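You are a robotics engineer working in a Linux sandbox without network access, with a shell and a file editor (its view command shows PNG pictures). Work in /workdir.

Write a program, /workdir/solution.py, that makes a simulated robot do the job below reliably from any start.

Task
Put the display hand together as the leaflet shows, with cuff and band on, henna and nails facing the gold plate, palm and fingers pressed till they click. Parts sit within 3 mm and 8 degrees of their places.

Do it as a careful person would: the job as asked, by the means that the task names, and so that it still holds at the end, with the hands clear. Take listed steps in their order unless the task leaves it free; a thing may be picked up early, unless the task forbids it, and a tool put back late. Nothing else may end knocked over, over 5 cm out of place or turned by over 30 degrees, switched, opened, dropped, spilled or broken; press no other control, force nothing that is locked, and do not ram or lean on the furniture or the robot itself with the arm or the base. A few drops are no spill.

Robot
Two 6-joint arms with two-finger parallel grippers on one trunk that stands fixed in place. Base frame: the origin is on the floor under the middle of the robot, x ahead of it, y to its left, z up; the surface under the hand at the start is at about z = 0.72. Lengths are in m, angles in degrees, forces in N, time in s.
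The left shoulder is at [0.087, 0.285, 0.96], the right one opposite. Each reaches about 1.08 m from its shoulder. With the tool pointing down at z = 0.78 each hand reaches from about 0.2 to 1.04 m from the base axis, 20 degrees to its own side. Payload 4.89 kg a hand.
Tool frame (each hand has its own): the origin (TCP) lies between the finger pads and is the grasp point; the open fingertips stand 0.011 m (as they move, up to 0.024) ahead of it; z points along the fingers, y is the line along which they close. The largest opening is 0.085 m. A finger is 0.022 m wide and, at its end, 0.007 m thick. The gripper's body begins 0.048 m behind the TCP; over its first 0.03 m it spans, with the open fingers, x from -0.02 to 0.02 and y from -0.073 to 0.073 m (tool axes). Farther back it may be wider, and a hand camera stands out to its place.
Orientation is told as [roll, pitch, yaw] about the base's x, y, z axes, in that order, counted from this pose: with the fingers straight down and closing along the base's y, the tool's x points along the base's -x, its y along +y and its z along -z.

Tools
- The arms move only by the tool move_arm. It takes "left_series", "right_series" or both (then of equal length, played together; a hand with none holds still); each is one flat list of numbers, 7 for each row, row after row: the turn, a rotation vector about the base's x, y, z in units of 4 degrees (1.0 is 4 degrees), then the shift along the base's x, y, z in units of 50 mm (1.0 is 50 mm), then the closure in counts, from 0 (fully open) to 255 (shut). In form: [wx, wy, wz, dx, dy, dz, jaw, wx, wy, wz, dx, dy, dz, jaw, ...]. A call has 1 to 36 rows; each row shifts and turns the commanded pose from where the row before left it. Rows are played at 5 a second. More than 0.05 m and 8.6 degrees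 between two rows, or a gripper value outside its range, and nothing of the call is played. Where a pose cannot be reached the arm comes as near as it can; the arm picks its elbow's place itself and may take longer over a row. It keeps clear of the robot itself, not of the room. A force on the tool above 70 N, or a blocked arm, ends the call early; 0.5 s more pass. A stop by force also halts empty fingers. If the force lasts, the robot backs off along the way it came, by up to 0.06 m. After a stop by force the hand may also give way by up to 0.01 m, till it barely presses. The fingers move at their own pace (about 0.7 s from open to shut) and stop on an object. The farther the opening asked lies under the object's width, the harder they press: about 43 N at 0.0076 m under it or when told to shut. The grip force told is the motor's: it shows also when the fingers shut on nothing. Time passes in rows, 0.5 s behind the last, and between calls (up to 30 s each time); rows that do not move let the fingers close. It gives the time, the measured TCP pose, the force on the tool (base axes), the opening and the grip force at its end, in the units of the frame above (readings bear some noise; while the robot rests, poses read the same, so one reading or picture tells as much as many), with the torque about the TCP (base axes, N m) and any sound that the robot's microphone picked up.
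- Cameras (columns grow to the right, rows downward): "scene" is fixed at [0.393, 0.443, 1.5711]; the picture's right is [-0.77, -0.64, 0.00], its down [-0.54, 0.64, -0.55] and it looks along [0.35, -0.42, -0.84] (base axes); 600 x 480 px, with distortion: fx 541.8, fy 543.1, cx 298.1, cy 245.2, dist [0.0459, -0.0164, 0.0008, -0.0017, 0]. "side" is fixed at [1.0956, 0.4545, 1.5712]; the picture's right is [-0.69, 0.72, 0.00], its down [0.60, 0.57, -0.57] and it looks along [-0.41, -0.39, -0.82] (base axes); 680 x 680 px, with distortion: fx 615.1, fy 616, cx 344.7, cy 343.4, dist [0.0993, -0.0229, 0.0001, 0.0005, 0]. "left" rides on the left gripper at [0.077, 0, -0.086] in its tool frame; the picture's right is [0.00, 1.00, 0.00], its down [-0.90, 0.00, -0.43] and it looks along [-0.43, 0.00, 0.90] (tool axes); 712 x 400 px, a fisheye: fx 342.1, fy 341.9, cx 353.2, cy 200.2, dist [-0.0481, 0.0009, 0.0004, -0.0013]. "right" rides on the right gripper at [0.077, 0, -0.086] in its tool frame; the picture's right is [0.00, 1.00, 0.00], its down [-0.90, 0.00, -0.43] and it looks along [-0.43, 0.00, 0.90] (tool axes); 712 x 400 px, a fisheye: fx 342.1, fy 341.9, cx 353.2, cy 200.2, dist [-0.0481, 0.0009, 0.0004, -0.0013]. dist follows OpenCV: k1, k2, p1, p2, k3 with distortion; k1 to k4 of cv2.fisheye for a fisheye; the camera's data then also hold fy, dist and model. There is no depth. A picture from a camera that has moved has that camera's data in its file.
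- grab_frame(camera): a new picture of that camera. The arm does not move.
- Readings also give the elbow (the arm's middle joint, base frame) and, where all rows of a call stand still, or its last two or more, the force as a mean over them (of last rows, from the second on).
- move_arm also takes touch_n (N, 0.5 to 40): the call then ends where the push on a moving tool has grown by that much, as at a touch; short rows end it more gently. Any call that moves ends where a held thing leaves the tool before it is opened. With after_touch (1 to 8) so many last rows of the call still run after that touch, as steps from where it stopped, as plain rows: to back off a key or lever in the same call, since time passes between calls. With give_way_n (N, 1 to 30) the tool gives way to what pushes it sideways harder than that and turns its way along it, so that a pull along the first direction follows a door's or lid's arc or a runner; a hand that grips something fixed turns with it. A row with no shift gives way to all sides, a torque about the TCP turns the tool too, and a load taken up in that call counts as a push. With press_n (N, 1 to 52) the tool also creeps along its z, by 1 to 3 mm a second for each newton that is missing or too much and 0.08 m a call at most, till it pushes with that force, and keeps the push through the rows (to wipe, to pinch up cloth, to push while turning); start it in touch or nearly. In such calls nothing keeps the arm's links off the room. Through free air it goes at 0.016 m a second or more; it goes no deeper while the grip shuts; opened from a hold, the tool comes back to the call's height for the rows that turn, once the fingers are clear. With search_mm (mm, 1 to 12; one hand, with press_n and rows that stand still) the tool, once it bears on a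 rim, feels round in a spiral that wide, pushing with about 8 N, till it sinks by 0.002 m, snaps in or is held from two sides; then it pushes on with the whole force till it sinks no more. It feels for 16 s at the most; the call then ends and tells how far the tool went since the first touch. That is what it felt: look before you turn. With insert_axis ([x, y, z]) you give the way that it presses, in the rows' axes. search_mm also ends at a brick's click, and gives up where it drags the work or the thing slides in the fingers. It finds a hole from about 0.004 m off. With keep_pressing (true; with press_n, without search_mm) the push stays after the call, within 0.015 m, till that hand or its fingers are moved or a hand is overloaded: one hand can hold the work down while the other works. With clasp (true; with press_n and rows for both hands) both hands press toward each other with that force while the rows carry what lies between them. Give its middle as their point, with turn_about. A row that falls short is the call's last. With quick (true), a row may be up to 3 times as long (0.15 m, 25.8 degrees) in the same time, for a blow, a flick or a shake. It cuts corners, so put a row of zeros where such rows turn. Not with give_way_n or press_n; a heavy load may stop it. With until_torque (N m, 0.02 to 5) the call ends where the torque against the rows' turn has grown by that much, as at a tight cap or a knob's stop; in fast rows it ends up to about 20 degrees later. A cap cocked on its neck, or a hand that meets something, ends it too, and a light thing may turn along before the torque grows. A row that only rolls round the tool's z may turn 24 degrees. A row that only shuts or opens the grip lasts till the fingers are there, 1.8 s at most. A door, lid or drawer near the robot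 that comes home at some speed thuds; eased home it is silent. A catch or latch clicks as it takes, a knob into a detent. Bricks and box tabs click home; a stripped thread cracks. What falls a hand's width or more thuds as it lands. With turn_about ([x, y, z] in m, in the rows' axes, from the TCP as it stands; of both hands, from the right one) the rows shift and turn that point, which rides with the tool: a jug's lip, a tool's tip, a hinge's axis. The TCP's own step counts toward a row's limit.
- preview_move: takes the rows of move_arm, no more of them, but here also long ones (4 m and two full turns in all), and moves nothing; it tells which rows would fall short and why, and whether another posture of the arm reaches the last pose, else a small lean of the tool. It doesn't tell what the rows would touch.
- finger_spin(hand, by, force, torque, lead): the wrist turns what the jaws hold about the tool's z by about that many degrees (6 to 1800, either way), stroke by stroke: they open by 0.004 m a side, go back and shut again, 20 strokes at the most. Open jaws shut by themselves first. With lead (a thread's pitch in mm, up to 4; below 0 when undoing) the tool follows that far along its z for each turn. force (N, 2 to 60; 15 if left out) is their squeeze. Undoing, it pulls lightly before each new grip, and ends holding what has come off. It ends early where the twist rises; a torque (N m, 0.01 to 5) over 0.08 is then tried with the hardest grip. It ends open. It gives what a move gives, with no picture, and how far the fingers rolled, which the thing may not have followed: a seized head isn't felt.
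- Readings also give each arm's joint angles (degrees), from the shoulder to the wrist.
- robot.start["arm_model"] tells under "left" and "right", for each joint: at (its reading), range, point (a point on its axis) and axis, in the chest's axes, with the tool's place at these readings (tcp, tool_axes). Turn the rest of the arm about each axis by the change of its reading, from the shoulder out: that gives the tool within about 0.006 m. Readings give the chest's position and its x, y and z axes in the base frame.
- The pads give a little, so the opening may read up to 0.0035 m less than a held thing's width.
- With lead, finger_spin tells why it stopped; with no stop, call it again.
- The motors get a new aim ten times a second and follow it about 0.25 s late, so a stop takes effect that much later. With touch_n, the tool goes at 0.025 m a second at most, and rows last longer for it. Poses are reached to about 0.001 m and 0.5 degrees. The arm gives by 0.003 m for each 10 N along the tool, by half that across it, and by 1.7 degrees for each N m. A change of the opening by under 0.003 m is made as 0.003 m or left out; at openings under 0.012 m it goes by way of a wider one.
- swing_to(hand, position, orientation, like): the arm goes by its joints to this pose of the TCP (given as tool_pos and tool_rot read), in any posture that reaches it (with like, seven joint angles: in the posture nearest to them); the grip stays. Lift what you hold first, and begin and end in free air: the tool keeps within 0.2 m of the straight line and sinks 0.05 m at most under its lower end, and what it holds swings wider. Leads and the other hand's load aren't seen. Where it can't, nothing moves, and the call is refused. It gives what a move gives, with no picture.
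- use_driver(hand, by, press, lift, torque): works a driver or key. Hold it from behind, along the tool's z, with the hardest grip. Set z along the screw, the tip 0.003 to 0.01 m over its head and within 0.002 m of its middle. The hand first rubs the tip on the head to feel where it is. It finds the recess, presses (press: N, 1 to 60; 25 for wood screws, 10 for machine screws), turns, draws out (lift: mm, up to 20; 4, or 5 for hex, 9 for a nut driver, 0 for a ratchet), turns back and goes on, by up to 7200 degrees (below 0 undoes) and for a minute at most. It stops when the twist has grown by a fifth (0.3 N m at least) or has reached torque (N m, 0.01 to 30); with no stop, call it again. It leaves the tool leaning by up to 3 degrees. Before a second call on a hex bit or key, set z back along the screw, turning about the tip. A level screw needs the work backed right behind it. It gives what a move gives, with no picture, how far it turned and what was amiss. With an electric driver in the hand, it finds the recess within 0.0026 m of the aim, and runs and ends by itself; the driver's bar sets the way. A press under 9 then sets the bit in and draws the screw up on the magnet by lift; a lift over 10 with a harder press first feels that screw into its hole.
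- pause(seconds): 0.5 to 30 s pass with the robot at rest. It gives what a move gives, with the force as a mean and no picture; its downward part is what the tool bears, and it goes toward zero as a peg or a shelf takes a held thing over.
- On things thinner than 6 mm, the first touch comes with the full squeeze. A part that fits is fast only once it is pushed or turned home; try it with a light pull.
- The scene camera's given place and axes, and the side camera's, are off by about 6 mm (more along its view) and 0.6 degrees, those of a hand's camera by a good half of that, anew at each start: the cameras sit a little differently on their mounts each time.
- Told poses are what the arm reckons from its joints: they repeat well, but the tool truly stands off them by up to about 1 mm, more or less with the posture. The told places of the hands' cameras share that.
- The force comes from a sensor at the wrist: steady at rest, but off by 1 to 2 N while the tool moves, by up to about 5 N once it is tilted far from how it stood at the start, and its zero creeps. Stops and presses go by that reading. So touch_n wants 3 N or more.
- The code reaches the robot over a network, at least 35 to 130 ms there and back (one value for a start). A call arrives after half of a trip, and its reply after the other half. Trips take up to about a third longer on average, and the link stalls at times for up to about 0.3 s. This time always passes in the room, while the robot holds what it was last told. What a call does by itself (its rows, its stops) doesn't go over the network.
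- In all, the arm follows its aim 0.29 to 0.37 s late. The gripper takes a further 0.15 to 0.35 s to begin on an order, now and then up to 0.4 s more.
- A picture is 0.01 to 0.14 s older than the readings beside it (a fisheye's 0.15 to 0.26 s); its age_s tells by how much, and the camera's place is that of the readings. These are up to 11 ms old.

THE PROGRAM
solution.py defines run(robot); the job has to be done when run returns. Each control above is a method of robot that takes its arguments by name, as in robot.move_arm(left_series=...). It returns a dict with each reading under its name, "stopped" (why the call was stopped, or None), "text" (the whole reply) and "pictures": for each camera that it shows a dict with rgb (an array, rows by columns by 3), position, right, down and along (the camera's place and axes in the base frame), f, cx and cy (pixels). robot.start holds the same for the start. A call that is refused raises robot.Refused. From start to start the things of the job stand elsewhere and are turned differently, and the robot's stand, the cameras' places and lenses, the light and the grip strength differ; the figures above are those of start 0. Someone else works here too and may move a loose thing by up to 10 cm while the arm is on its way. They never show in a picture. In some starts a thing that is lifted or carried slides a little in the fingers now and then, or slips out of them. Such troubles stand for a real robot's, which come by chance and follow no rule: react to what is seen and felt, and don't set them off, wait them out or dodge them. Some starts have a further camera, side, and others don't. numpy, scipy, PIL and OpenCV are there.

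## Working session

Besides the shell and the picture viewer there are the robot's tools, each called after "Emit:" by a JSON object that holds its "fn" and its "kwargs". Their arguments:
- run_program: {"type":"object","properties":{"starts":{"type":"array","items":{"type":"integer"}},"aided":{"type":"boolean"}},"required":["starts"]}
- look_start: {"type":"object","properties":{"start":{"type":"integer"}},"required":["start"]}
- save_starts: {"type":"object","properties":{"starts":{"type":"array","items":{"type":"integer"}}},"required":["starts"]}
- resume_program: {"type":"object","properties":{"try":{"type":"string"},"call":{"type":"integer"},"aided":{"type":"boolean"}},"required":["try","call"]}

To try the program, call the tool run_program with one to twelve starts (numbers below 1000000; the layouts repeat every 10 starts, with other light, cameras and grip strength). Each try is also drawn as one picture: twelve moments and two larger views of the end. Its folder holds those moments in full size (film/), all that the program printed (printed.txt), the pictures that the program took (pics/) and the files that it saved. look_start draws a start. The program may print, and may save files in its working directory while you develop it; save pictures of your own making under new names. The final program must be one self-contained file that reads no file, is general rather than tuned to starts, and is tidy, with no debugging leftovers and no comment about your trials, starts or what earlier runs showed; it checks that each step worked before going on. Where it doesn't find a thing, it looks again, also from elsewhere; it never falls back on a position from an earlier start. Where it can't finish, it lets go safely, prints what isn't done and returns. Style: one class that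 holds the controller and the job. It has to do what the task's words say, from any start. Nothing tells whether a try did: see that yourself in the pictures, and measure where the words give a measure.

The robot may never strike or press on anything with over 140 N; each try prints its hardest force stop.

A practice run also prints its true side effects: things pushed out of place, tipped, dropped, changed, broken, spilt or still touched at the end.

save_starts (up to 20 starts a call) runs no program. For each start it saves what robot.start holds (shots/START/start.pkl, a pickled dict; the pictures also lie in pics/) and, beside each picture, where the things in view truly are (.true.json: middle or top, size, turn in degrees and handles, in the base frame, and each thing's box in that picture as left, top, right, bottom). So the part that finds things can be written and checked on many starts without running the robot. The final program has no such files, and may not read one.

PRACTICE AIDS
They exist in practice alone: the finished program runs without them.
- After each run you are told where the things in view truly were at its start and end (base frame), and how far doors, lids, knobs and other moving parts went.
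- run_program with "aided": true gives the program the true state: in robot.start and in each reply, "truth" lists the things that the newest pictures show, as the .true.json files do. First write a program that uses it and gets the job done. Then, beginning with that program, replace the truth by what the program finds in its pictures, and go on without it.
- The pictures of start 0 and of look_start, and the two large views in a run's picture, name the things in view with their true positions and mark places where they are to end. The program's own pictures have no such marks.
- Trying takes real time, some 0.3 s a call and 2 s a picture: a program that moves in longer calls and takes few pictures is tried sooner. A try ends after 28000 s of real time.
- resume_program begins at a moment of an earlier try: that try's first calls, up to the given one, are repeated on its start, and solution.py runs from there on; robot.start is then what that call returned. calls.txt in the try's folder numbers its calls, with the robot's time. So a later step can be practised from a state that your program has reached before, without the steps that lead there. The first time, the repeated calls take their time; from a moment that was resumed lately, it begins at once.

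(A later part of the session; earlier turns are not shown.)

```bash
cd /workdir; cat src/c_shapes.py src/d_vision.py src/e_motion.py
```

```text
    # ---- Shapes: each is a list of solids, and a solid is a stack of rings (mm) with a finish between each two ----

    @staticmethod
    def lathe(profile, finish=WOOD, at=(0, 0, 0), sides=24):
        angles = np.arange(sides) * 2 * np.pi / sides
        rings = [np.column_stack([r * np.cos(angles), r * np.sin(angles), np.full(sides, z)]) for r, z in profile]
        return np.array(rings) + at, finish

    @staticmethod
    def slab(outline, low, high, bevel=0.0, finish=WOOD):
        """A prism over an anticlockwise outline, with its edges rounded by bevel."""
        corners = np.array(outline, float)
        sides = unit(np.roll(corners, -1, 0) - corners)
        inward = sides[:, ::-1] * [-1, 1]
        before = np.roll(inward, 1, 0)
        mitre = (inward + before) / (1 + np.sum(inward * before, 1, keepdims=True))
        steps = [(1, 0), (0.3, 0.3), (0, 1)] if bevel else [(0, 0)]
        levels = [(corners + a * bevel * mitre, low + b * bevel) for a, b in steps]
        levels += [(corners + a * bevel * mitre, high - b * bevel) for a, b in steps[::-1]]
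        middle = np.broadcast_to(corners.mean(0), corners.shape)
        levels = [(middle, low), *levels, (middle, high)]
        return np.array([np.column_stack([ring, np.full(len(ring), z)]) for ring, z in levels]), finish

    @classmethod
    def block(cls, low, high, bevel=0.0, finish=BARE):
        outline = [(low[0], low[1]), (high[0], low[1]), (high[0], high[1]), (low[0], high[1])]
        return cls.slab(outline, low[2], high[2], bevel, finish)

    @staticmethod
    def mesh(solids):
        """Triangles, points on the surface, and points along the edges with the faces on either side."""
        triangles, skin, edges = [], [], []
        for rings, finish in solids:
            here = rings * MM
            ahead = np.roll(here, -1, 1)
            a, b, c, d = here[:-1], ahead[:-1], ahead[1:], here[1:]
            triangles += [np.stack(three, 2).reshape(-1, 3, 3) for three in ((a, b, c), (a, c, d))]
            finish = np.broadcast_to(np.reshape(finish, (-1, 1, 1)), (*a.shape[:2], 1))
            face = np.concatenate([unit(np.cross(c - a, d - b)), finish], 2)
            edges.append(np.concatenate([a, d, np.roll(face, 1, 1), face], 2).reshape(-1, 14))
            edges.append(np.concatenate([b[1:], a[1:], face[:-1], face[1:]], 2).reshape(-1, 14))
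            for p, q, r, s in zip(*(corner.reshape(-1, 3) for corner in (a, b, c, d))):
                u = np.linspace(0, 1, int(max(norm(q - p), norm(r - s)) / (3 * MM)) + 2)[:, None, None]
                v = np.linspace(0, 1, int(max(norm(s - p), norm(r - q)) / (3 * MM)) + 2)[:, None]
                skin.append(((p + u * (q - p)) * (1 - v) + (s + u * (r - s)) * v).reshape(-1, 3))
        triangles, skin, edges = np.vstack(triangles), np.vstack(skin), np.vstack(edges)
        area = norm(np.cross(triangles[:, 1] - triangles[:, 0], triangles[:, 2] - triangles[:, 0]), axis=1)
        counts = np.ceil(norm(edges[:, 3:6] - edges[:, :3], axis=1) / (2 * MM)).astype(int)
        share = np.concatenate([(np.arange(n) + 0.5) / max(n, 1) for n in counts])[:, None]
        edges = np.repeat(edges, counts, 0)
        way = edges[:, 3:6] - edges[:, :3]
        low, high = skin.min(0), skin.max(0)
        return Record(triangles=triangles[area > 1e-10], low=low, high=high, middle=(low + high) / 2,
                      round=np.ptp([*high[:2], *-low[:2]]) < 0.1 * MM,
                      skin=skin[np.unique(np.round(skin / (3 * MM)), axis=0, return_index=True)[1]],
                      points=edges[:, :3] + share * way, tangents=unit(way),
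                      lengths=norm(way, axis=1) / np.repeat(counts, counts),
                      normals=np.stack([edges[:, 6:9], edges[:, 10:13]], 1), finishes=edges[:, [9, 13]])

    def finger_solids(self, finger):
        neck = finger.length - 8.4
        heights = [16 + (finger.length - 16) * share for share in (0, 0.36, 0.396, 0.615, 0.651)]
        shaft = [(np.interp(z, [16, neck], [8.05, 6.9]), z) for z in heights]
        dome = [(6.9 * np.cos(a), neck + 7.6 * np.sin(a)) for a in np.linspace(0, np.pi / 2, 6)]
        rings, _ = self.lathe([(0, 0.4), (9.2, 0.4), (9.2, 16), *shaft, *dome])
        rings[4:] = apply(turn(-finger.bend * Y, 16 * Z), rings[4:])
        return [(rings, [WOOD] * 4 + [MARK, WOOD, MARK] + [WOOD] * 6)]

    def kit(self):
        def pin(radius, x, z):
            profile = [(radius + 0.3, 0.05), (radius, 0.05), (radius, 10.5), (radius - 0.8, 12), (0, 12)]
            return self.lathe(profile, [WOOD, METAL, METAL, METAL], (x, 0, z), 16)

        def hoop(inner, outer, height, sides):
            mid = (inner + outer) / 2
            profile = [(mid, 0), (outer, 0), (outer, height), (inner, height), (inner, 0), (mid, 0)]
            return [self.lathe(profile, [WOOD, WOOD, LIT, WOOD, WOOD], sides=sides)]

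        body, _ = self.slab(PALM_OUTLINE, -12, 12, bevel=2.5)
        body[[0, -1], :, 1] = 24
        solids = {name: self.finger_solids(finger) for name, finger in FINGERS.items()}
        solids["palm"] = [(apply(turn(90 * X), body), WOOD)] + [pin(3, *finger.seat) for finger in FINGERS.values()]
        wrist = self.lathe([(25, 20.05), (24.2, 20.05), (22.5, 65.7), (0, 66)], [MARK, WOOD, LIT], sides=48)
        base = self.block((-59.6, -49.6, 0.5), (59.6, 49.6, 20), 2, WOOD)
        solids["stand"] = [base, wrist, pin(3.5, -11.5, 66), pin(3.5, 11.5, 66)]
        solids["cuff"] = hoop(26.3, 29.9, 15.5, 48)
        solids["band"] = hoop(8.5, 10.7, 8, 24)
        solids["peg"] = [self.lathe([(0, 0), (3, 0), (3, 11), (2, 12), (0, 12)], sides=16)]
        solids["post"] = [self.lathe([(0, -10), (10, -10), (10, 0), (6, 0), (6, 5), (0, 5)])]
        solids["pads"] = [self.block((-11.8, y, -27.9), (10.2, y + 7.5, 9.6)) for y in (-50.05, 42.55)]
        return {name: self.mesh(parts) for name, parts in solids.items()}

    @staticmethod
    def tip(width):
        """How far the fingertips stand ahead of the TCP at an opening."""
        return np.sqrt(0.057 ** 2 - (width / 2 - 0.0063) ** 2) - 0.033

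    def gripper_boxes(self, width):
        """Boxes (low and high corner, tool frame) that hold the gripper; the first two are its pads."""
        gap, tip = width / 2 / MM, self.tip(width) / MM
        jaw = [[(-11, gap, tip - 37.5), (11, gap + 7.5, tip)],
               [(-8, gap + 7, tip - 38), (8, gap + 14, tip - 5)],
               [(-19.5, gap + 1, tip - 58), (19.5, gap + 31, tip - 38)],
               [(-19.5, min(gap, 8), -96), (19.5, 63 + gap / 4, tip - 58)]]
        boxes = [np.sort(np.multiply(box, [1, side, 1]), 0) for box in jaw for side in (1, -1)]
        boxes += [[(-25, -40, -80), (25, 40, -48)], [(-38, -38, -200), (38, 38, -80)],
                  [(-56, -19, -123), (-30, 19, -79)], [(38, -10, -128), (66, 10, -102)],
                  [(62, -20, -119), (101, 20, -87)]]
        return np.array(boxes, float) * MM

    # ---- Measuring in pictures ----

    @staticmethod
    def project(view, points):
        x, y, z = np.moveaxis(apply(inv(view.pose), points), -1, 0)
        radius = np.hypot(x, y) + 1e-12
        angle = np.arctan2(radius, z)
        scale = angle * np.polyval([*view.dist[::-1], 1], angle ** 2) / radius
        return np.stack([x * scale, y * scale], -1) * view.focal + view.centre

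    @staticmethod
    def rays(view, pixels):
        """Unit rays through pixels, in the camera's axes."""
        flat = (pixels - view.centre) / view.focal
        angle = radius = norm(flat, axis=-1, keepdims=True) + 1e-12
        for _ in range(8):
            angle = radius / np.polyval([*view.dist[::-1], 1], angle ** 2)
        return np.concatenate([flat * np.sin(angle) / radius, np.cos(angle)], -1)

    @staticmethod
    def colours(view, pixels):
        return cv2.remap(view.image, pixels.astype(np.float32), None, cv2.INTER_LINEAR)

    @staticmethod
    def warmth(colours):
        """Red against blue, which shade hardly changes: high for wood and gold, low for felt."""
        return np.log((colours[..., 0] + 6) / (colours[..., 2] + 6))

    @staticmethod
    def framed(view, pixels, border=4):
        inside = (pixels > border) & (pixels < np.array(view.image.shape[1::-1]) - border - 1)
        return inside.all(-1) & (norm(pixels - view.centre, axis=-1) < view.focal[0] - border)

    @staticmethod
    def hidden(eye, points, triangles, slack=0.7 * MM):
        """Which points lie behind one of the triangles, seen from the eye."""
        sight = points - eye
        sight = (sight - slack * unit(sight)).astype(np.float32)
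        a, b, c = np.moveaxis(triangles - eye, 1, 0)
        walls = np.stack([np.cross(b, c), np.cross(c, a), np.cross(a, b)])
        volume = np.sum(a * walls[0], 1)
        facing = volume < -1e-14
        weights = (walls[:, facing] / volume[facing, None]).astype(np.float32) @ sight.T
        return ((weights.min(0) > 0) & (weights.sum(0) > 1)).any(0)

    def outline(self, view, shape, pose, screens):
        """The edge points that a view shows, their pixels, the way across them and the finishes on that way."""
        eye = view.pose[:3, 3]
        front = np.einsum("nij,nj->ni", shape.normals, apply(inv(pose), eye) - shape.points) > 0
        convex = np.sum(np.cross(shape.normals[:, 0], shape.normals[:, 1]) * shape.tangents, 1) > 0
        drawn = front.all(1) & (shape.finishes[:, 0] != shape.finishes[:, 1])
        chosen = np.flatnonzero(drawn | ((front[:, 0] != front[:, 1]) & convex))
        points = apply(pose, shape.points[chosen])
        pixels = self.project(view, points)
        along = self.project(view, points + MM * shape.tangents[chosen] @ pose[:3, :3].T) - pixels
        finishes = np.where(front[chosen], shape.finishes[chosen], -1)
        triangles = np.vstack([apply(pose, shape.triangles), view.screens, *screens])
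        seen = self.framed(view, pixels) & ~self.hidden(eye, points, triangles)
        spans = np.minimum(norm(along, axis=1) * shape.lengths[chosen] / MM / 4, 1)
        return points[seen], pixels[seen], (unit(along)[:, ::-1] * [-1, 1])[seen], finishes[seen], spans[seen]

    def edges_across(self, view, pixels, across, finishes, reach):
        """The offsets (pixels) of the picture's edges on the way across each edge point, and how well they suit it."""
        steps = np.arange(-reach - 1.5, reach + 1.6, 0.5)
        colours = self.colours(view, pixels[:, None] + steps[:, None] * across[:, None])
        red, green, blue = np.moveaxis(colours[:, 2:] - colours[:, :-2], -1, 0)
        light = (red + green + blue) / 3
        strength = np.sqrt(0.4 * light ** 2 + (red - blue) ** 2 + (green - (red + blue) / 2) ** 2)
        before, peak, after = strength[:, :-2], strength[:, 1:-1], strength[:, 2:]
        offsets = steps[2:-2] + np.clip(0.25 * (before - after) / (before - 2 * peak + after - 1e-6), -0.5, 0.5)
        warming = self.warmth(colours[:, 4:]) - self.warmth(colours[:, :-4])
        warm = np.isin(finishes, (WOOD, LIT, MARK)).astype(float)
        shade = np.select([finishes == MARK, finishes == LIT], [-1.0, 1.0]) * warm.all(1, keepdims=True)
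        suits = np.clip(1 + 12 * (np.diff(warm) * warming - 0.06), 0.2, 1) ** np.abs(np.diff(warm))
        suits *= np.diff(shade) * light[:, 1:-1] >= 0
        contrast = suits * peak / (colours[:, 2:-2].mean(-1) + 25) * ((peak >= before) & (peak > after))
        rank = contrast / (contrast.max(1, keepdims=True) + 1e-9)
        return offsets, contrast ** 2 / (contrast ** 2 + 0.04 ** 2) * np.sqrt(rank)

    def fit(self, shape, guess, views, slack=(5, 5, 5, 8, 8, 8), reaches=(9, 5, 3), screens=(), focus=None):
        """Moves a shape till its edges lie on the pictures' edges. Returns its pose and the share of edges found.

        slack is how far (mm, degrees; base axes) the guess may be off; edges near the focus count the most.
        """
        pose, share = guess, 0.0
        prior = np.diag(1 / np.square(slack, dtype=float))
        prior[3:, 3:] += 1e4 * shape.round * np.outer(guess[:3, 2], guess[:3, 2])
        for reach in reaches:
            middle = apply(pose, shape.middle)
            found = []
            for view in views:
                points, pixels, across, finishes, spans = self.outline(view, shape, pose, screens)
                if len(points) < 5:
                    continue
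                drifts = [(self.project(view, points + 0.1 * MM * axis) - pixels) / 0.1 for axis in (X, Y, Z)]
                slope = np.sum(drifts * across, 2).T
                slope = np.hstack([slope, np.radians(np.cross((points - middle) / MM, slope))])
                if focus is not None:
                    spans = spans / (1 + (norm(points - focus, axis=1) / 0.02) ** 2)
                found.append((slope, spans, *self.edges_across(view, pixels, across, finishes, reach)))
            if not found:
                return guess, 0.0
            slope, spans, offsets, merit = map(np.concatenate, zip(*found))
            gone = np.concatenate([(middle - apply(guess, shape.middle)) / MM, turn_between(guess, pose)])
            step = np.zeros(6)
            for spread in np.geomspace(0.6 * reach, max(0.15 * reach, 0.7), 7):
                belief = merit * np.exp(-0.5 * ((offsets - (slope @ step)[:, None]) / spread) ** 2)
                total = belief.sum(1) + 1e-9
                weighted = slope.T * (spans * total / (total + 0.25))
                pull = weighted @ (np.sum(belief * offsets, 1) / total)
                step = np.linalg.solve(weighted @ slope + prior, pull - prior @ gone)
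            pose = shift(step[:3] * MM) @ turn(step[3:], middle) @ pose
            match = merit * np.exp(-0.5 * (offsets - (slope @ step)[:, None]) ** 2)
            share = np.average(match.max(1), weights=spans)
        return pose, share

    # ---- The arms: kinematics, room to move, paths ----

    def tool(self, hand):
        pose, angles = shift(self.reading[hand + "_tool_pos"]), self.reading[hand + "_tool_rot"]
        pose[:3, :3] = Rotation.from_euler("xyz", angles, degrees=True).as_matrix() * [-1, 1, -1]
        return pose

    def width(self, hand):
        return float(np.clip(self.reading[hand + "_gripper_width"], 0, WIDE))

    def force(self, hand):
        return np.array(self.reading[hand + "_ft_force"], float)

    @staticmethod
    def other(hand):
        return HANDS[hand == "left"]

    @staticmethod
    def posture(hand, pose):
        """The wrist's three angles and the links (start, end, radius) with the elbow up; None where out of reach."""
        pose = MIRROR[hand] @ pose @ MIRROR[hand]
        across, _, ahead, place = pose[:3].T
        flange = place - 0.242 * ahead - ARM_FOOT
        if norm(flange[:2]) < 0.2:
            return None
        swing = np.degrees(np.arctan2(flange[1], flange[0]) + np.arcsin(0.134 / norm(flange[:2])))
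        out, side = heading(swing), heading(swing + 90)
        dip = np.degrees(np.arctan2(-ahead @ out, -ahead[2]))
        axis = heading(swing, dip)
        wrist = flange - 0.1 * axis + 0.134 * side
        fold = (wrist @ wrist - 0.425 ** 2 - 0.392 ** 2) / (2 * 0.425 * 0.392)
        if not -0.9 < fold < 0.99:
            return None
        elbow = np.arccos(fold)
        lift = np.degrees(np.arctan2(wrist @ out, wrist[2]) - np.arctan2(0.392 * np.sin(elbow), 0.425 + 0.392 * fold))
        yaw = np.degrees(np.arccos(np.clip(-ahead @ side, -1, 1)))
        roll = np.degrees(np.arctan2(across @ np.cross(ahead, axis), -across @ axis))
        if abs(roll) > 168 or not 15 < yaw < 165 or not -60 < lift + np.degrees(elbow) - dip < 265:
            return None
        bend = 0.425 * heading(swing, lift - 90)
        links = [(-0.138 * side, bend - 0.138 * side, 0.065), (bend - 0.15 * side, bend, 0.065),
                 (bend - 0.007 * side, wrist - 0.007 * side, 0.048),
                 (wrist + 0.015 * side, wrist - 0.134 * side, 0.048),
                 (flange - 0.125 * axis, flange, 0.048), (flange - 0.025 * ahead, flange + 0.05 * ahead, 0.045)]
        ends = apply(MIRROR[hand], np.array([link[:2] for link in links]) + ARM_FOOT)
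        return Record(wrist=np.array([dip, yaw, roll]), ends=ends, radii=np.array([link[2] for link in links]))

    @staticmethod
    def pose_from_wrist(hand, place, wrist):
        """The tool's pose at a place with the wrist at these angles."""
        place = apply(MIRROR[hand], place)
        dip, (yaw, roll) = wrist[0], np.radians(wrist[1:])
        x, y, _ = place - ARM_FOOT
        swing = np.degrees(np.arctan2(y, x) + np.arcsin(np.clip((0.134 + 0.242 * np.cos(yaw)) / np.hypot(x, y), -1, 1)))
        axis = heading(swing, dip)
        ahead = heading(swing, dip + 90) * np.sin(yaw) - heading(swing + 90) * np.cos(yaw)
        across = np.cross(ahead, axis) * np.sin(roll) - axis * np.cos(roll)
        return MIRROR[hand] @ frame(place, ahead, across) @ MIRROR[hand]

    @staticmethod
    def balls(points, radius=0.0):
        points = np.reshape(points, (-1, 3))
        return np.column_stack([points, np.broadcast_to(radius, len(points))])

    def link_balls(self, posture, count=6):
        ends = posture.ends[:count]
        return self.balls(np.linspace(ends[:, 0], ends[:, 1], 12, axis=1), np.repeat(posture.radii[:count], 12))

    def arm_balls(self, hand, pose, width):
        """An arm and its gripper as balls (x, y, z, radius)."""
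        boxes = self.gripper_boxes(width)
        grid = np.array(list(product((0, 0.5, 1), (0, 0.5, 1), (0, 0.33, 0.67, 1))))
        gripper = self.balls(apply(pose, boxes[:, :1] + grid * np.diff(boxes, axis=1)))
        posture = self.posture(hand, pose)
        return np.vstack([gripper, self.link_balls(posture)]) if posture else gripper

    def placed(self, but=()):
        """The poses of the parts on the table and on the stand, by name."""
        riders = {name: self.poses["stand"] @ pose for name, pose in self.fitted.items() if "stand" in self.poses}
        return {name: pose for name, pose in {**self.poses, **riders}.items() if name not in but}

    def things(self, but=()):
        """All that stands on the table, as balls."""
        placed = [*self.placed([*but, *self.fitted] if "stand" in but else but).items()]
        placed += [("peg", pose) for pose in self.pegs]
        return np.vstack([self.clutter] + [self.balls(apply(pose, self.shapes[name].skin)) for name, pose in placed])

    def obstacles(self, hand, but=()):
        other = self.other(hand)
        balls = [self.things(but), self.arm_balls(other, self.tool(other), self.width(other))]
        load = self.held[other]
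        if load and load.name not in but:
            balls.append(self.balls(apply(self.tool(other) @ load.pose, self.shapes[load.name].skin)))
        return np.vstack(balls)

    @staticmethod
    def box_gap(pose, boxes, balls, limit=0.05):
        """The least gap between boxes, given in a frame at pose, and balls; no more than limit."""
        points = apply(inv(pose), balls[:, :3])
        reach = limit + balls[:, 3:]
        near = ((points > boxes[:, 0].min(0) - reach) & (points < boxes[:, 1].max(0) + reach)).all(1)
        outside = np.maximum(boxes[:, :1] - points[near], points[near] - boxes[:, 1:])
        gaps = norm(np.maximum(outside, 0), axis=2) + np.minimum(outside.max(2), 0) - balls[near, 3]
        return gaps.min(initial=limit)

    def bodies(self, pose, width, load):
        """The gripper and its load, each as a frame and boxes in it."""
        bodies = [(pose, self.gripper_boxes(width))]
        if load:
            bodies.append((pose @ load.pose, np.array([[self.shapes[load.name].low, self.shapes[load.name].high]])))
        return bodies

    def headroom(self, pose, width, load=None):
        """How high over the table the lowest point of the gripper and its load is."""
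        bodies = self.bodies(pose, width, load)
        return min(at[2, 3] + (boxes * at[2, :3]).min(1).sum(1).min() for at, boxes in bodies) - self.table

    def room(self, hand, pose, width, balls, load=None, height=-0.002):
        """The least gap that the arm, its gripper and its load leave at a pose; the links count as 15 mm thicker."""
        posture = self.posture(hand, pose)
        if not posture or self.headroom(pose, width, load) < height:
            return -1.0
        around = np.vstack([balls, self.link_balls(posture, 3)])
        gaps = [self.box_gap(*body, around) for body in self.bodies(pose, width, load)]
        for (start, end), radius in zip(posture.ends, posture.radii + 0.015):
            bottom = min(start[2], end[2]) - radius
            high = balls[balls[:, 2] + balls[:, 3] > bottom - 0.05]
            share = np.clip((high[:, :3] - start) @ (end - start) / np.sum((end - start) ** 2), 0, 1)
            gap = norm(high[:, :3] - start - share[:, None] * (end - start), axis=1) - high[:, 3] - radius
            gaps.append(gap.min(initial=bottom - self.table))
        return min(gaps)

    def sweep(self, hand, stations):
        """Poses, a row apart, through stations (place and wrist angles)."""
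        poses = []
        for start, end in zip(stations, stations[1:]):
            count = int(norm(end[:3] - start[:3]) / 0.03 + norm(end[3:] - start[3:]) / 8) + 1
            between = np.linspace(start, end, count + 1)[1:]
            poses += [self.pose_from_wrist(hand, *np.split(station, 2)) for station in between]
        return poses

    def routes(self, hand, goal, height):
        """Paths to the goal that touch nothing: straight, over the top, then by random detours."""
        here, width, load, balls = self.tool(hand), self.width(hand), self.held[hand], self.obstacles(hand)
        _, lift, _, elbow, bow, yaw, roll = self.reading[hand + "_joint angles"]
        start = np.array([*here[:3, 3], lift + elbow - bow, yaw, roll])
        end = np.array([*goal[:3, 3], *self.posture(hand, goal).wrist])
        places = np.array([start[:3], end[:3]])
        gaps = np.array([self.room(hand, pose, width, balls, load, -1) for pose in (here, goal)]).clip(-0.005)
        heights = np.array([self.headroom(pose, width, load) for pose in (here, goal)])

        def free(pose):
            away = norm(places - pose[:3, 3], axis=1)
            if gaps[0] <= -0.005 and not self.posture(hand, pose):
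                return away[0] < 0.12
            floor = min(height, *(heights - 0.002 + 0.4 * away))
            return self.room(hand, pose, width, balls, load, floor) > min(0.018, *(gaps - 0.002 + 0.15 * away))

        rises = [np.array([0, 0, rise, 0, 0, 0]) for rise in (0.04, 0.1, 0.18)]
        detours = [[]] + [[start + a * rise, end + b * rise] for rise in rises for a, b in ((1, 1), (1, 0), (0, 1))]
        scatter = np.random.default_rng(0).normal(size=(150, 2, 6)) * [0.1, 0.1, 0.06, 25, 20, 25] + rises[1]
        detours += list(np.linspace(start, end, 4)[1:3] + scatter * np.linspace(0.4, 1.4, 150)[:, None, None])
        for detour in detours:
            poses = self.sweep(hand, [start, *detour, end])
            if all(free(pose) for first in (2, 0, 1, 3) for pose in poses[first::4]):
                yield poses
```

```bash
cd /workdir; cat src/f_move.py src/g_look.py; cat dev/sim.py dev/sims.sh dev/t6.sh; ls /tmp/sv*.pkl
```

```text
    # ---- Moving ----

    def call(self, control, **arguments):
        self.reading = getattr(self.robot, control)(**arguments)
        self.clicked |= any(sound in str(self.reading.get("heard")) for sound in ("snap", "click"))
        for hand, load in self.held.items():
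            if load and self.width(hand) < load.width - 0.006:
                self.held[hand] = None
                raise RuntimeError(f"the {load.name} slipped out of the {hand} hand")

    def rows(self, hand, poses, step=0.045, spin_step=8.4):
        rows, last = [], self.tool(hand)
        for pose in poses:
            spin, way = turn_between(last, pose), pose[:3, 3] - last[:3, 3]
            count = int(max(norm(spin) / spin_step, norm(way) / step)) + 1
            rows += [[*spin / count / 4, *way / count / 0.05, self.closure[hand]]] * count
            last = pose
        return rows

    def play(self, hand, rows, **guard):
        """Plays rows to their end, or to a touch where the guard asks for that."""
        for first in range(0, len(rows), 36):
            self.call("move_arm", **{hand + "_series": np.ravel(rows[first:first + 36]).tolist()}, **guard)
            if self.reading["stopped"] and not guard:
                raise RuntimeError(self.reading["stopped"])
            if self.reading["stopped"]:
                return False
        return True

    def allowed(self, hand, poses):
        """Whether the robot itself expects to get through these poses."""
        rows = self.rows(hand, poses[::-(len(poses) // 36 + 1)][::-1], step=4, spin_step=360)
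        return "fall short" not in self.robot.preview_move(**{hand + "_series": np.ravel(rows).tolist()})["text"]

    def glide(self, hand, goal, step=0.015, **guard):
        return self.play(hand, self.rows(hand, [goal], step), **guard)

    def nudge(self, hand, way, step=0.015, **guard):
        return self.glide(hand, shift(way) @ self.tool(hand), step, **guard)

    def miss(self, hand, goal):
        return norm(self.tool(hand)[:3, 3] - goal[:3, 3])

    def settle(self, hand, goal):
        for _ in range(4):
            if self.miss(hand, goal) < 0.15 * MM and norm(turn_between(self.tool(hand), goal)) < 0.2:
                break
            self.play(hand, self.rows(hand, [goal] * 3, 0.01, 5))

    def reach(self, hand, goal, height=0.09):
        """Goes to the goal, at least height over the table on the way. False where there is no way."""
        if not self.posture(hand, goal):
            return False
        for poses in islice(self.routes(hand, goal, height), 4):
            if self.allowed(hand, poses):
                self.play(hand, self.rows(hand, poses + [goal] * 2))
                if self.miss(hand, goal) > 0.01:
                    raise RuntimeError(f"the {hand} arm fell short")
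                return True
        return False

    def travel(self, hand, goal, height=0.09):
        if not self.reach(hand, goal, height):
            raise RuntimeError(f"no clear way for the {hand} arm")

    def park(self, hand):
        goal = MIRROR[hand] @ frame((0.42, 0.5, self.table + 0.33), -Z, -X) @ MIRROR[hand]
        if self.miss(hand, goal) > 0.02:
            self.travel(hand, goal)

    def grip(self, hand, opening):
        closure = float(np.interp(opening, OPENINGS, CLOSURES).round())
        if closure != self.closure[hand]:
            self.closure[hand] = closure
            self.play(hand, [[0] * 6 + [closure]] * 4)

    # ---- Taking pictures ----

    @staticmethod
    def told_camera(picture):
        return frame(picture["position"], picture["along"], picture["right"])

    def box_triangles(self, pose, boxes):
        low, size = boxes[:, None, :1] - MM, np.diff(boxes, axis=1)[:, None] + 2 * MM
        return apply(pose, (low + self.cube * size).reshape(-1, 3, 3))

    def look(self, hand):
        self.call("pause", seconds=0.5)
        picture = self.robot.grab_frame(camera=hand)["pictures"][hand]
        other = self.other(hand)
        screens = [self.box_triangles(self.tool(hand), self.gripper_boxes(self.width(hand))[:8]),
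                   self.box_triangles(self.tool(other), self.gripper_boxes(self.width(other)))]
        return Record(pose=self.told_camera(picture) @ self.corrections[hand], screens=np.vstack(screens),
                      image=cv2.GaussianBlur(np.asarray(picture["rgb"], np.float32) * self.gains[hand], (0, 0), 0.6),
                      focal=np.array([picture["f"], picture["fy"]]), centre=np.array([picture["cx"], picture["cy"]]),
                      dist=np.array(picture["dist"]))

    def aimed(self, hand, target, azimuth, dip, distance, stoop):
        """The tool's pose for its camera to see a target in this direction, stoop degrees over the picture's middle."""
        camera = frame(target - distance * heading(azimuth, dip), heading(azimuth, dip + stoop), heading(azimuth - 90))
        return camera @ inv(self.mounts[hand] @ self.corrections[hand])

    def look_at(self, hand, target, azimuth, dip, distance, height=0.09, stoop=0):
        """A picture of the target from the free place that comes nearest to the one asked for."""
        balls = self.obstacles(hand)
        changes = product((0, -7, 7, -15, 15, -30, 30, -50, 50, -80, 80), (0, 8, -8, 20, -20),
                          (0, 0.02, 0.05, 0.1, 0.17))
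        for aside, steeper, farther in sorted(changes, key=lambda change: norm(np.divide(change, (15, 12, 0.04)))):
            goal = self.aimed(hand, target, azimuth + aside, dip + steeper, distance + farther, stoop)
            if (self.room(hand, goal, self.width(hand), balls, self.held[hand], height) > 0.015
                    and self.reach(hand, goal, height)):
                return self.look(hand)
        raise RuntimeError(f"no place for the {hand} camera")

    @staticmethod
    def bearing(hand, point):
        x, y, _ = point - apply(MIRROR[hand], ARM_FOOT)
        return np.degrees(np.arctan2(y, x))

    @staticmethod
    def stretch(hand, points):
        return norm((points - apply(MIRROR[hand], ARM_FOOT))[..., :2], axis=-1)

    # ---- Calibrating the hand cameras, and mapping what stands around ----

    def match(self, views):
        """Features seen in two views: the views' numbers and the two rays."""
        sift, features = cv2.SIFT_create(contrastThreshold=0.015), []
        for view in views:
            spots, marks = sift.detectAndCompute(view.image.mean(2).clip(0, 255).astype(np.uint8), None)
            features.append((np.array([spot.pt for spot in spots]) - 0.25, marks))
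        numbers, pixels = [], []
        for i, j in combinations(range(len(views)), 2):
            for best, second in cv2.BFMatcher().knnMatch(features[i][1], features[j][1], k=2):
                a, b = features[i][0][best.queryIdx], features[j][0][best.trainIdx]
                if best.distance < 0.72 * second.distance and norm(a - b) > 5:
                    numbers.append((i, j))
                    pixels.append((a, b))
        if len(numbers) < 50:
            raise RuntimeError("too little to see for calibrating a camera")
        return np.array(numbers), self.rays(views[0], np.array(pixels))

    def calibrate(self, hand, views):
        """Finds how the camera sits on its mount, corrects the views, and returns the points seen in two of them.

        The features fix the camera's turn, and the gripper's own pads its place.
        """
        numbers, rays = self.match(views)
        told, pivot = np.array([view.pose for view in views]), inv(self.mounts[hand])[:3, 3]

        def correction(change):
            return turn(change[3:], pivot) @ shift(change[:3] * MM)

        def sights(change):
            cameras = (told @ correction(change))[numbers]
            return cameras[..., :3, 3], np.einsum("nkij,nkj->nki", cameras[..., :3, :3], rays)

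        def misses(change):
            eyes, ways = sights(change)
            planes = np.cross(unit(np.diff(eyes, axis=1)), ways)
            return views[0].focal[0] * np.sum(planes[:, 0] * ways[:, 1], 1) / norm(planes, axis=(1, 2))

        good = np.abs(misses(np.zeros(6))) < 12
        rough = least_squares(lambda x: np.append(misses(x)[good], x / 10), np.zeros(6), loss="soft_l1", f_scale=0.5).x
        blend = Record(**{**vars(views[0]), "image": np.mean([view.image for view in views], 0),
                          "pose": self.mounts[hand] @ correction(rough),
                          "screens": self.box_triangles(np.eye(4), self.gripper_boxes(WIDE)[2:8])})
        pads, _ = self.fit(self.shapes["pads"], np.eye(4), [blend], (3, 3, 3, FIXED, FIXED, FIXED))
        place = rough[:3] - pads[:3, 3] @ blend.pose[:3, :3] / MM
        spin = least_squares(lambda x: misses(np.append(place, x))[good], rough[3:], loss="cauchy", f_scale=0.4).x
        fine = np.append(place, spin)
        self.corrections[hand] = self.corrections[hand] @ correction(fine)
        for view in views:
            view.pose = view.pose @ correction(fine)
        eyes, ways = sights(fine)
        normal = np.cross(ways[:, 0], ways[:, 1])
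        depth = np.sum(np.cross(eyes[:, 1] - eyes[:, 0], ways[:, 1]) * normal, 1) / np.sum(normal ** 2, 1)
        sure = (np.abs(misses(fine)) < 1) & (norm(normal, axis=1) > 0.2) & (depth > 0.08)
        return (eyes[:, 0] + depth[:, None] * ways[:, 0])[sure]

    def overview(self, hand, sights):
        """Pictures of the table from high up and from many sides; from other places with each further try."""
        self.park(self.other(hand))
        self.grip(hand, WIDE)
        sights = sights + self.chance.uniform(-1, 1, np.shape(sights)) * [0.02, 0.02, 10, 2] * min(self.tries, 3)
        return [self.look_at(hand, np.array([x, y, self.table]), azimuth, dip, 0.38 / np.sin(np.radians(dip)), 0.27)
                for x, y, azimuth, dip in sights]

"""Kinematic dry run of the planner on the surveyed layouts."""
from dv import *
from plan import plan
class Sim(DisplayHand):
    def init(s,verbose):
        s.robot=Record(Refused=KeyError); s.verbose=verbose; s.fitted={}; s.board.home=s.board.pose; s.T={h:frame((.6,y,1.08),-Z,-X) for h,y in zip(HANDS,(.4,-.2))}; s.W=dict.fromkeys(HANDS,WIDE); s.reading={'stopped':None}; s.out=[]; s.sync(); s.nrows=0; s.closure=dict.fromkeys(HANDS,0.)
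    def sync(s):
        for h in HANDS:
            p=s.posture(h,s.T[h])
            if p: s.reading[h+'_joint angles']=[0,p.wrist[0],0,0,0,*p.wrist[1:]]
            else: s.out.append('!nopost-'+h)
    def tool(s,h): return s.T[h].copy()
    def width(s,h): return s.W[h]
    def force(s,h): return np.zeros(3)
    def call(s,*a,**k): pass
    def play(s,h,rows,**g):
        for r in rows: s.T[h]=shift(np.array(r[3:6])*.05)@turn(np.array(r[:3])*4,s.T[h][:3,3])@s.T[h]
        s.nrows+=len(rows); s.sync(); return True
    def allowed(s,h,p): return True
    def grip(s,h,o): s.W[h]=min(o,WIDE); s.clicked|=bool(o==0 and s.pressing)
    pressing=False
    def press_home(s,n): s.pressing=True; super().press_home(n); s.pressing=False
    def take_hold(s,h,n,pose,w): s.W[h]=w; s.held[h]=Record(name=n,pose=inv(s.T[h])@pose,width=w)
    def look(s,h): return Record(pose=s.T[h]@s.mounts[h],screens=np.zeros((0,3,3)))
    def confirm(s,n,v): pass
    def face_plate(s,v): return True
    def fit(s,sh,g,*a,**k): return g,1
    rolled=()
    def face_nail(s,n,p,v):
        if n not in s.rolled and n not in ('thumb','middle'): s.rolled=(*s.rolled,n); p=p@turn(s.chance.uniform(-180,180)*Z)
        return p,1
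    def survey(s,v=None): pass
    def first_look(s): pass
    def side_views(s,*a):
        V=super().side_views(*a); ang=np.degrees(np.arccos(unit(V[0].pose[:2,2])@unit(V[1].pose[:2,2])))
        if ang<48: s.out.append(f'!angle{ang:.0f}')
        return V
    def set_down(s,h,g): n=s.held[h].name; super().set_down(h,g); s.poses[n]=g; s.out.append(f'@{g[0,3]:.2f},{g[1,3]:.2f}')
    def strokes(s,h,n): s.cur=n; return super().strokes(h,n)
    def drag(s,h,pose,way): s.out.append(f'{h[0]}drag-{s.cur}{(way[:2]/MM).round()}lean{np.degrees(np.arccos(-pose[2,2])):.0f}'); super().drag(h,pose,way); s.poses[s.cur]=shift(way)@s.poses[s.cur]
    def pull_board(s):
        super().pull_board(); M=shift(-(0.042 - norm((s.board.pose - s.board.home)[:3, 3]))*heading(-27)); s.out.append('PULL')
        for n in s.poses:
            if s.off_board(s.middle(n))<0: s.poses[n]=M@s.poses[n]
        s.pegs=[M@p for p in s.pegs]; s.board.pose=M@s.board.pose
    def pick(s,n,g): s.out.append(f'{g.hand[0]}:{n}({np.degrees(np.arccos(-g.pose[2,2].clip(-1,1))):.0f},{g.gap/MM:.0f})'); super().pick(n,g)
    shove=None
    def mount(s,n):
        if s.shove and s.shove[0]==n: s.withdraw(); s.poses['stand']=shift(s.shove[1])@s.poses['stand']@turn(s.shove[2]*Z); s.out.append(f'SHOVE-{n}{(s.shove[1][:2]/MM).round()}{s.shove[2]:.0f}'); s.shove=None
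        super().mount(n)
    def log(s,*a):
        if a[0]=='TROUBLE': s.out.append('!!'+str(a[1])); s.verbose and __import__('traceback').print_exc(limit=-4)
import sol; sol.TRIES=2; sol.print=lambda *a:0
def why(d,h,pose,w,but):
    out={}
    for n in [*d.poses,'clutter','pegs']:
        if n in but: continue
        b=d.clutter if n=='clutter' else d.balls(np.vstack([apply(p,d.shapes['peg'].skin) for p in d.pegs])) if n=='pegs' else d.balls(apply(d.poses[n],d.shapes[n].skin))
        g=d.room(h,pose,w,b)
        if g<.004: out[n]=(round(g/MM,1),round(d.box_gap(pose,d.gripper_boxes(w),b)/MM,1))
    return {k:tuple(map(float,v)) for k,v in out.items()}
if __name__=='__main__':
  for k in map(int,sys.argv[1:]):
    d,S,T=pickle.load(open(f'/tmp/sv{k%10}.pkl','rb')); d.__class__=Sim; d.shapes=D.shapes; d.init(len(sys.argv)==2); d.chance=np.random.default_rng(k); t0=time.time()
    if k>=1000: d.shove=(PARTS[d.chance.integers(0,5)],.1*heading(d.chance.uniform(-25,205)),d.chance.uniform(-20,20))
    elif k>=10:
        for n in ('stand',*PARTS):
            if n in ('band','middle') or d.chance.random()<.5: continue
            for _ in range(30):
                P=shift(d.chance.uniform(.03,.1)*heading(d.chance.uniform(0,360)))@turn(d.chance.uniform(-40,40)*Z,d.middle(n))@d.poses[n]; sk=apply(P,d.shapes[n].skin)
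                if cKDTree(d.things([n])[:,:2]).query(sk[:,:2])[0].min()>.005 and np.ptp(d.level(sk))==0 and sk[:,0].max()<1.14:
                    P=shift(sk.mean(0)*[1,1,0]+d.level(sk[0])*Z)@d.levelled(n,P); d.poses[n]=P; break
    im=plan(d); d.run(); print(k,len(d.fitted),f'{time.time()-t0:.0f}s',d.nrows,' '.join(d.out),flush=True); show([im,plan(d)],2,'c')
#!/bin/bash
cd /workdir; ./build.sh; cd dev; echo "$@" | tr ' ' '\n' | OMP_NUM_THREADS=1 OPENBLAS_NUM_THREADS=1 xargs -P2 -n2 python sim.py 2>&1 | sort -n
#!/bin/bash
cd /workdir; ./build.sh; cd dev; seq 0 9 | OMP_NUM_THREADS=1 OPENBLAS_NUM_THREADS=1 xargs -P2 -n5 python t6.py 2>&1 | sort -n
/tmp/sv0.pkl
/tmp/sv1.pkl
/tmp/sv2.pkl
/tmp/sv3.pkl
/tmp/sv4.pkl
/tmp/sv5.pkl
/tmp/sv6.pkl
/tmp/sv7.pkl
/tmp/sv8.pkl
/tmp/sv9.pkl
```

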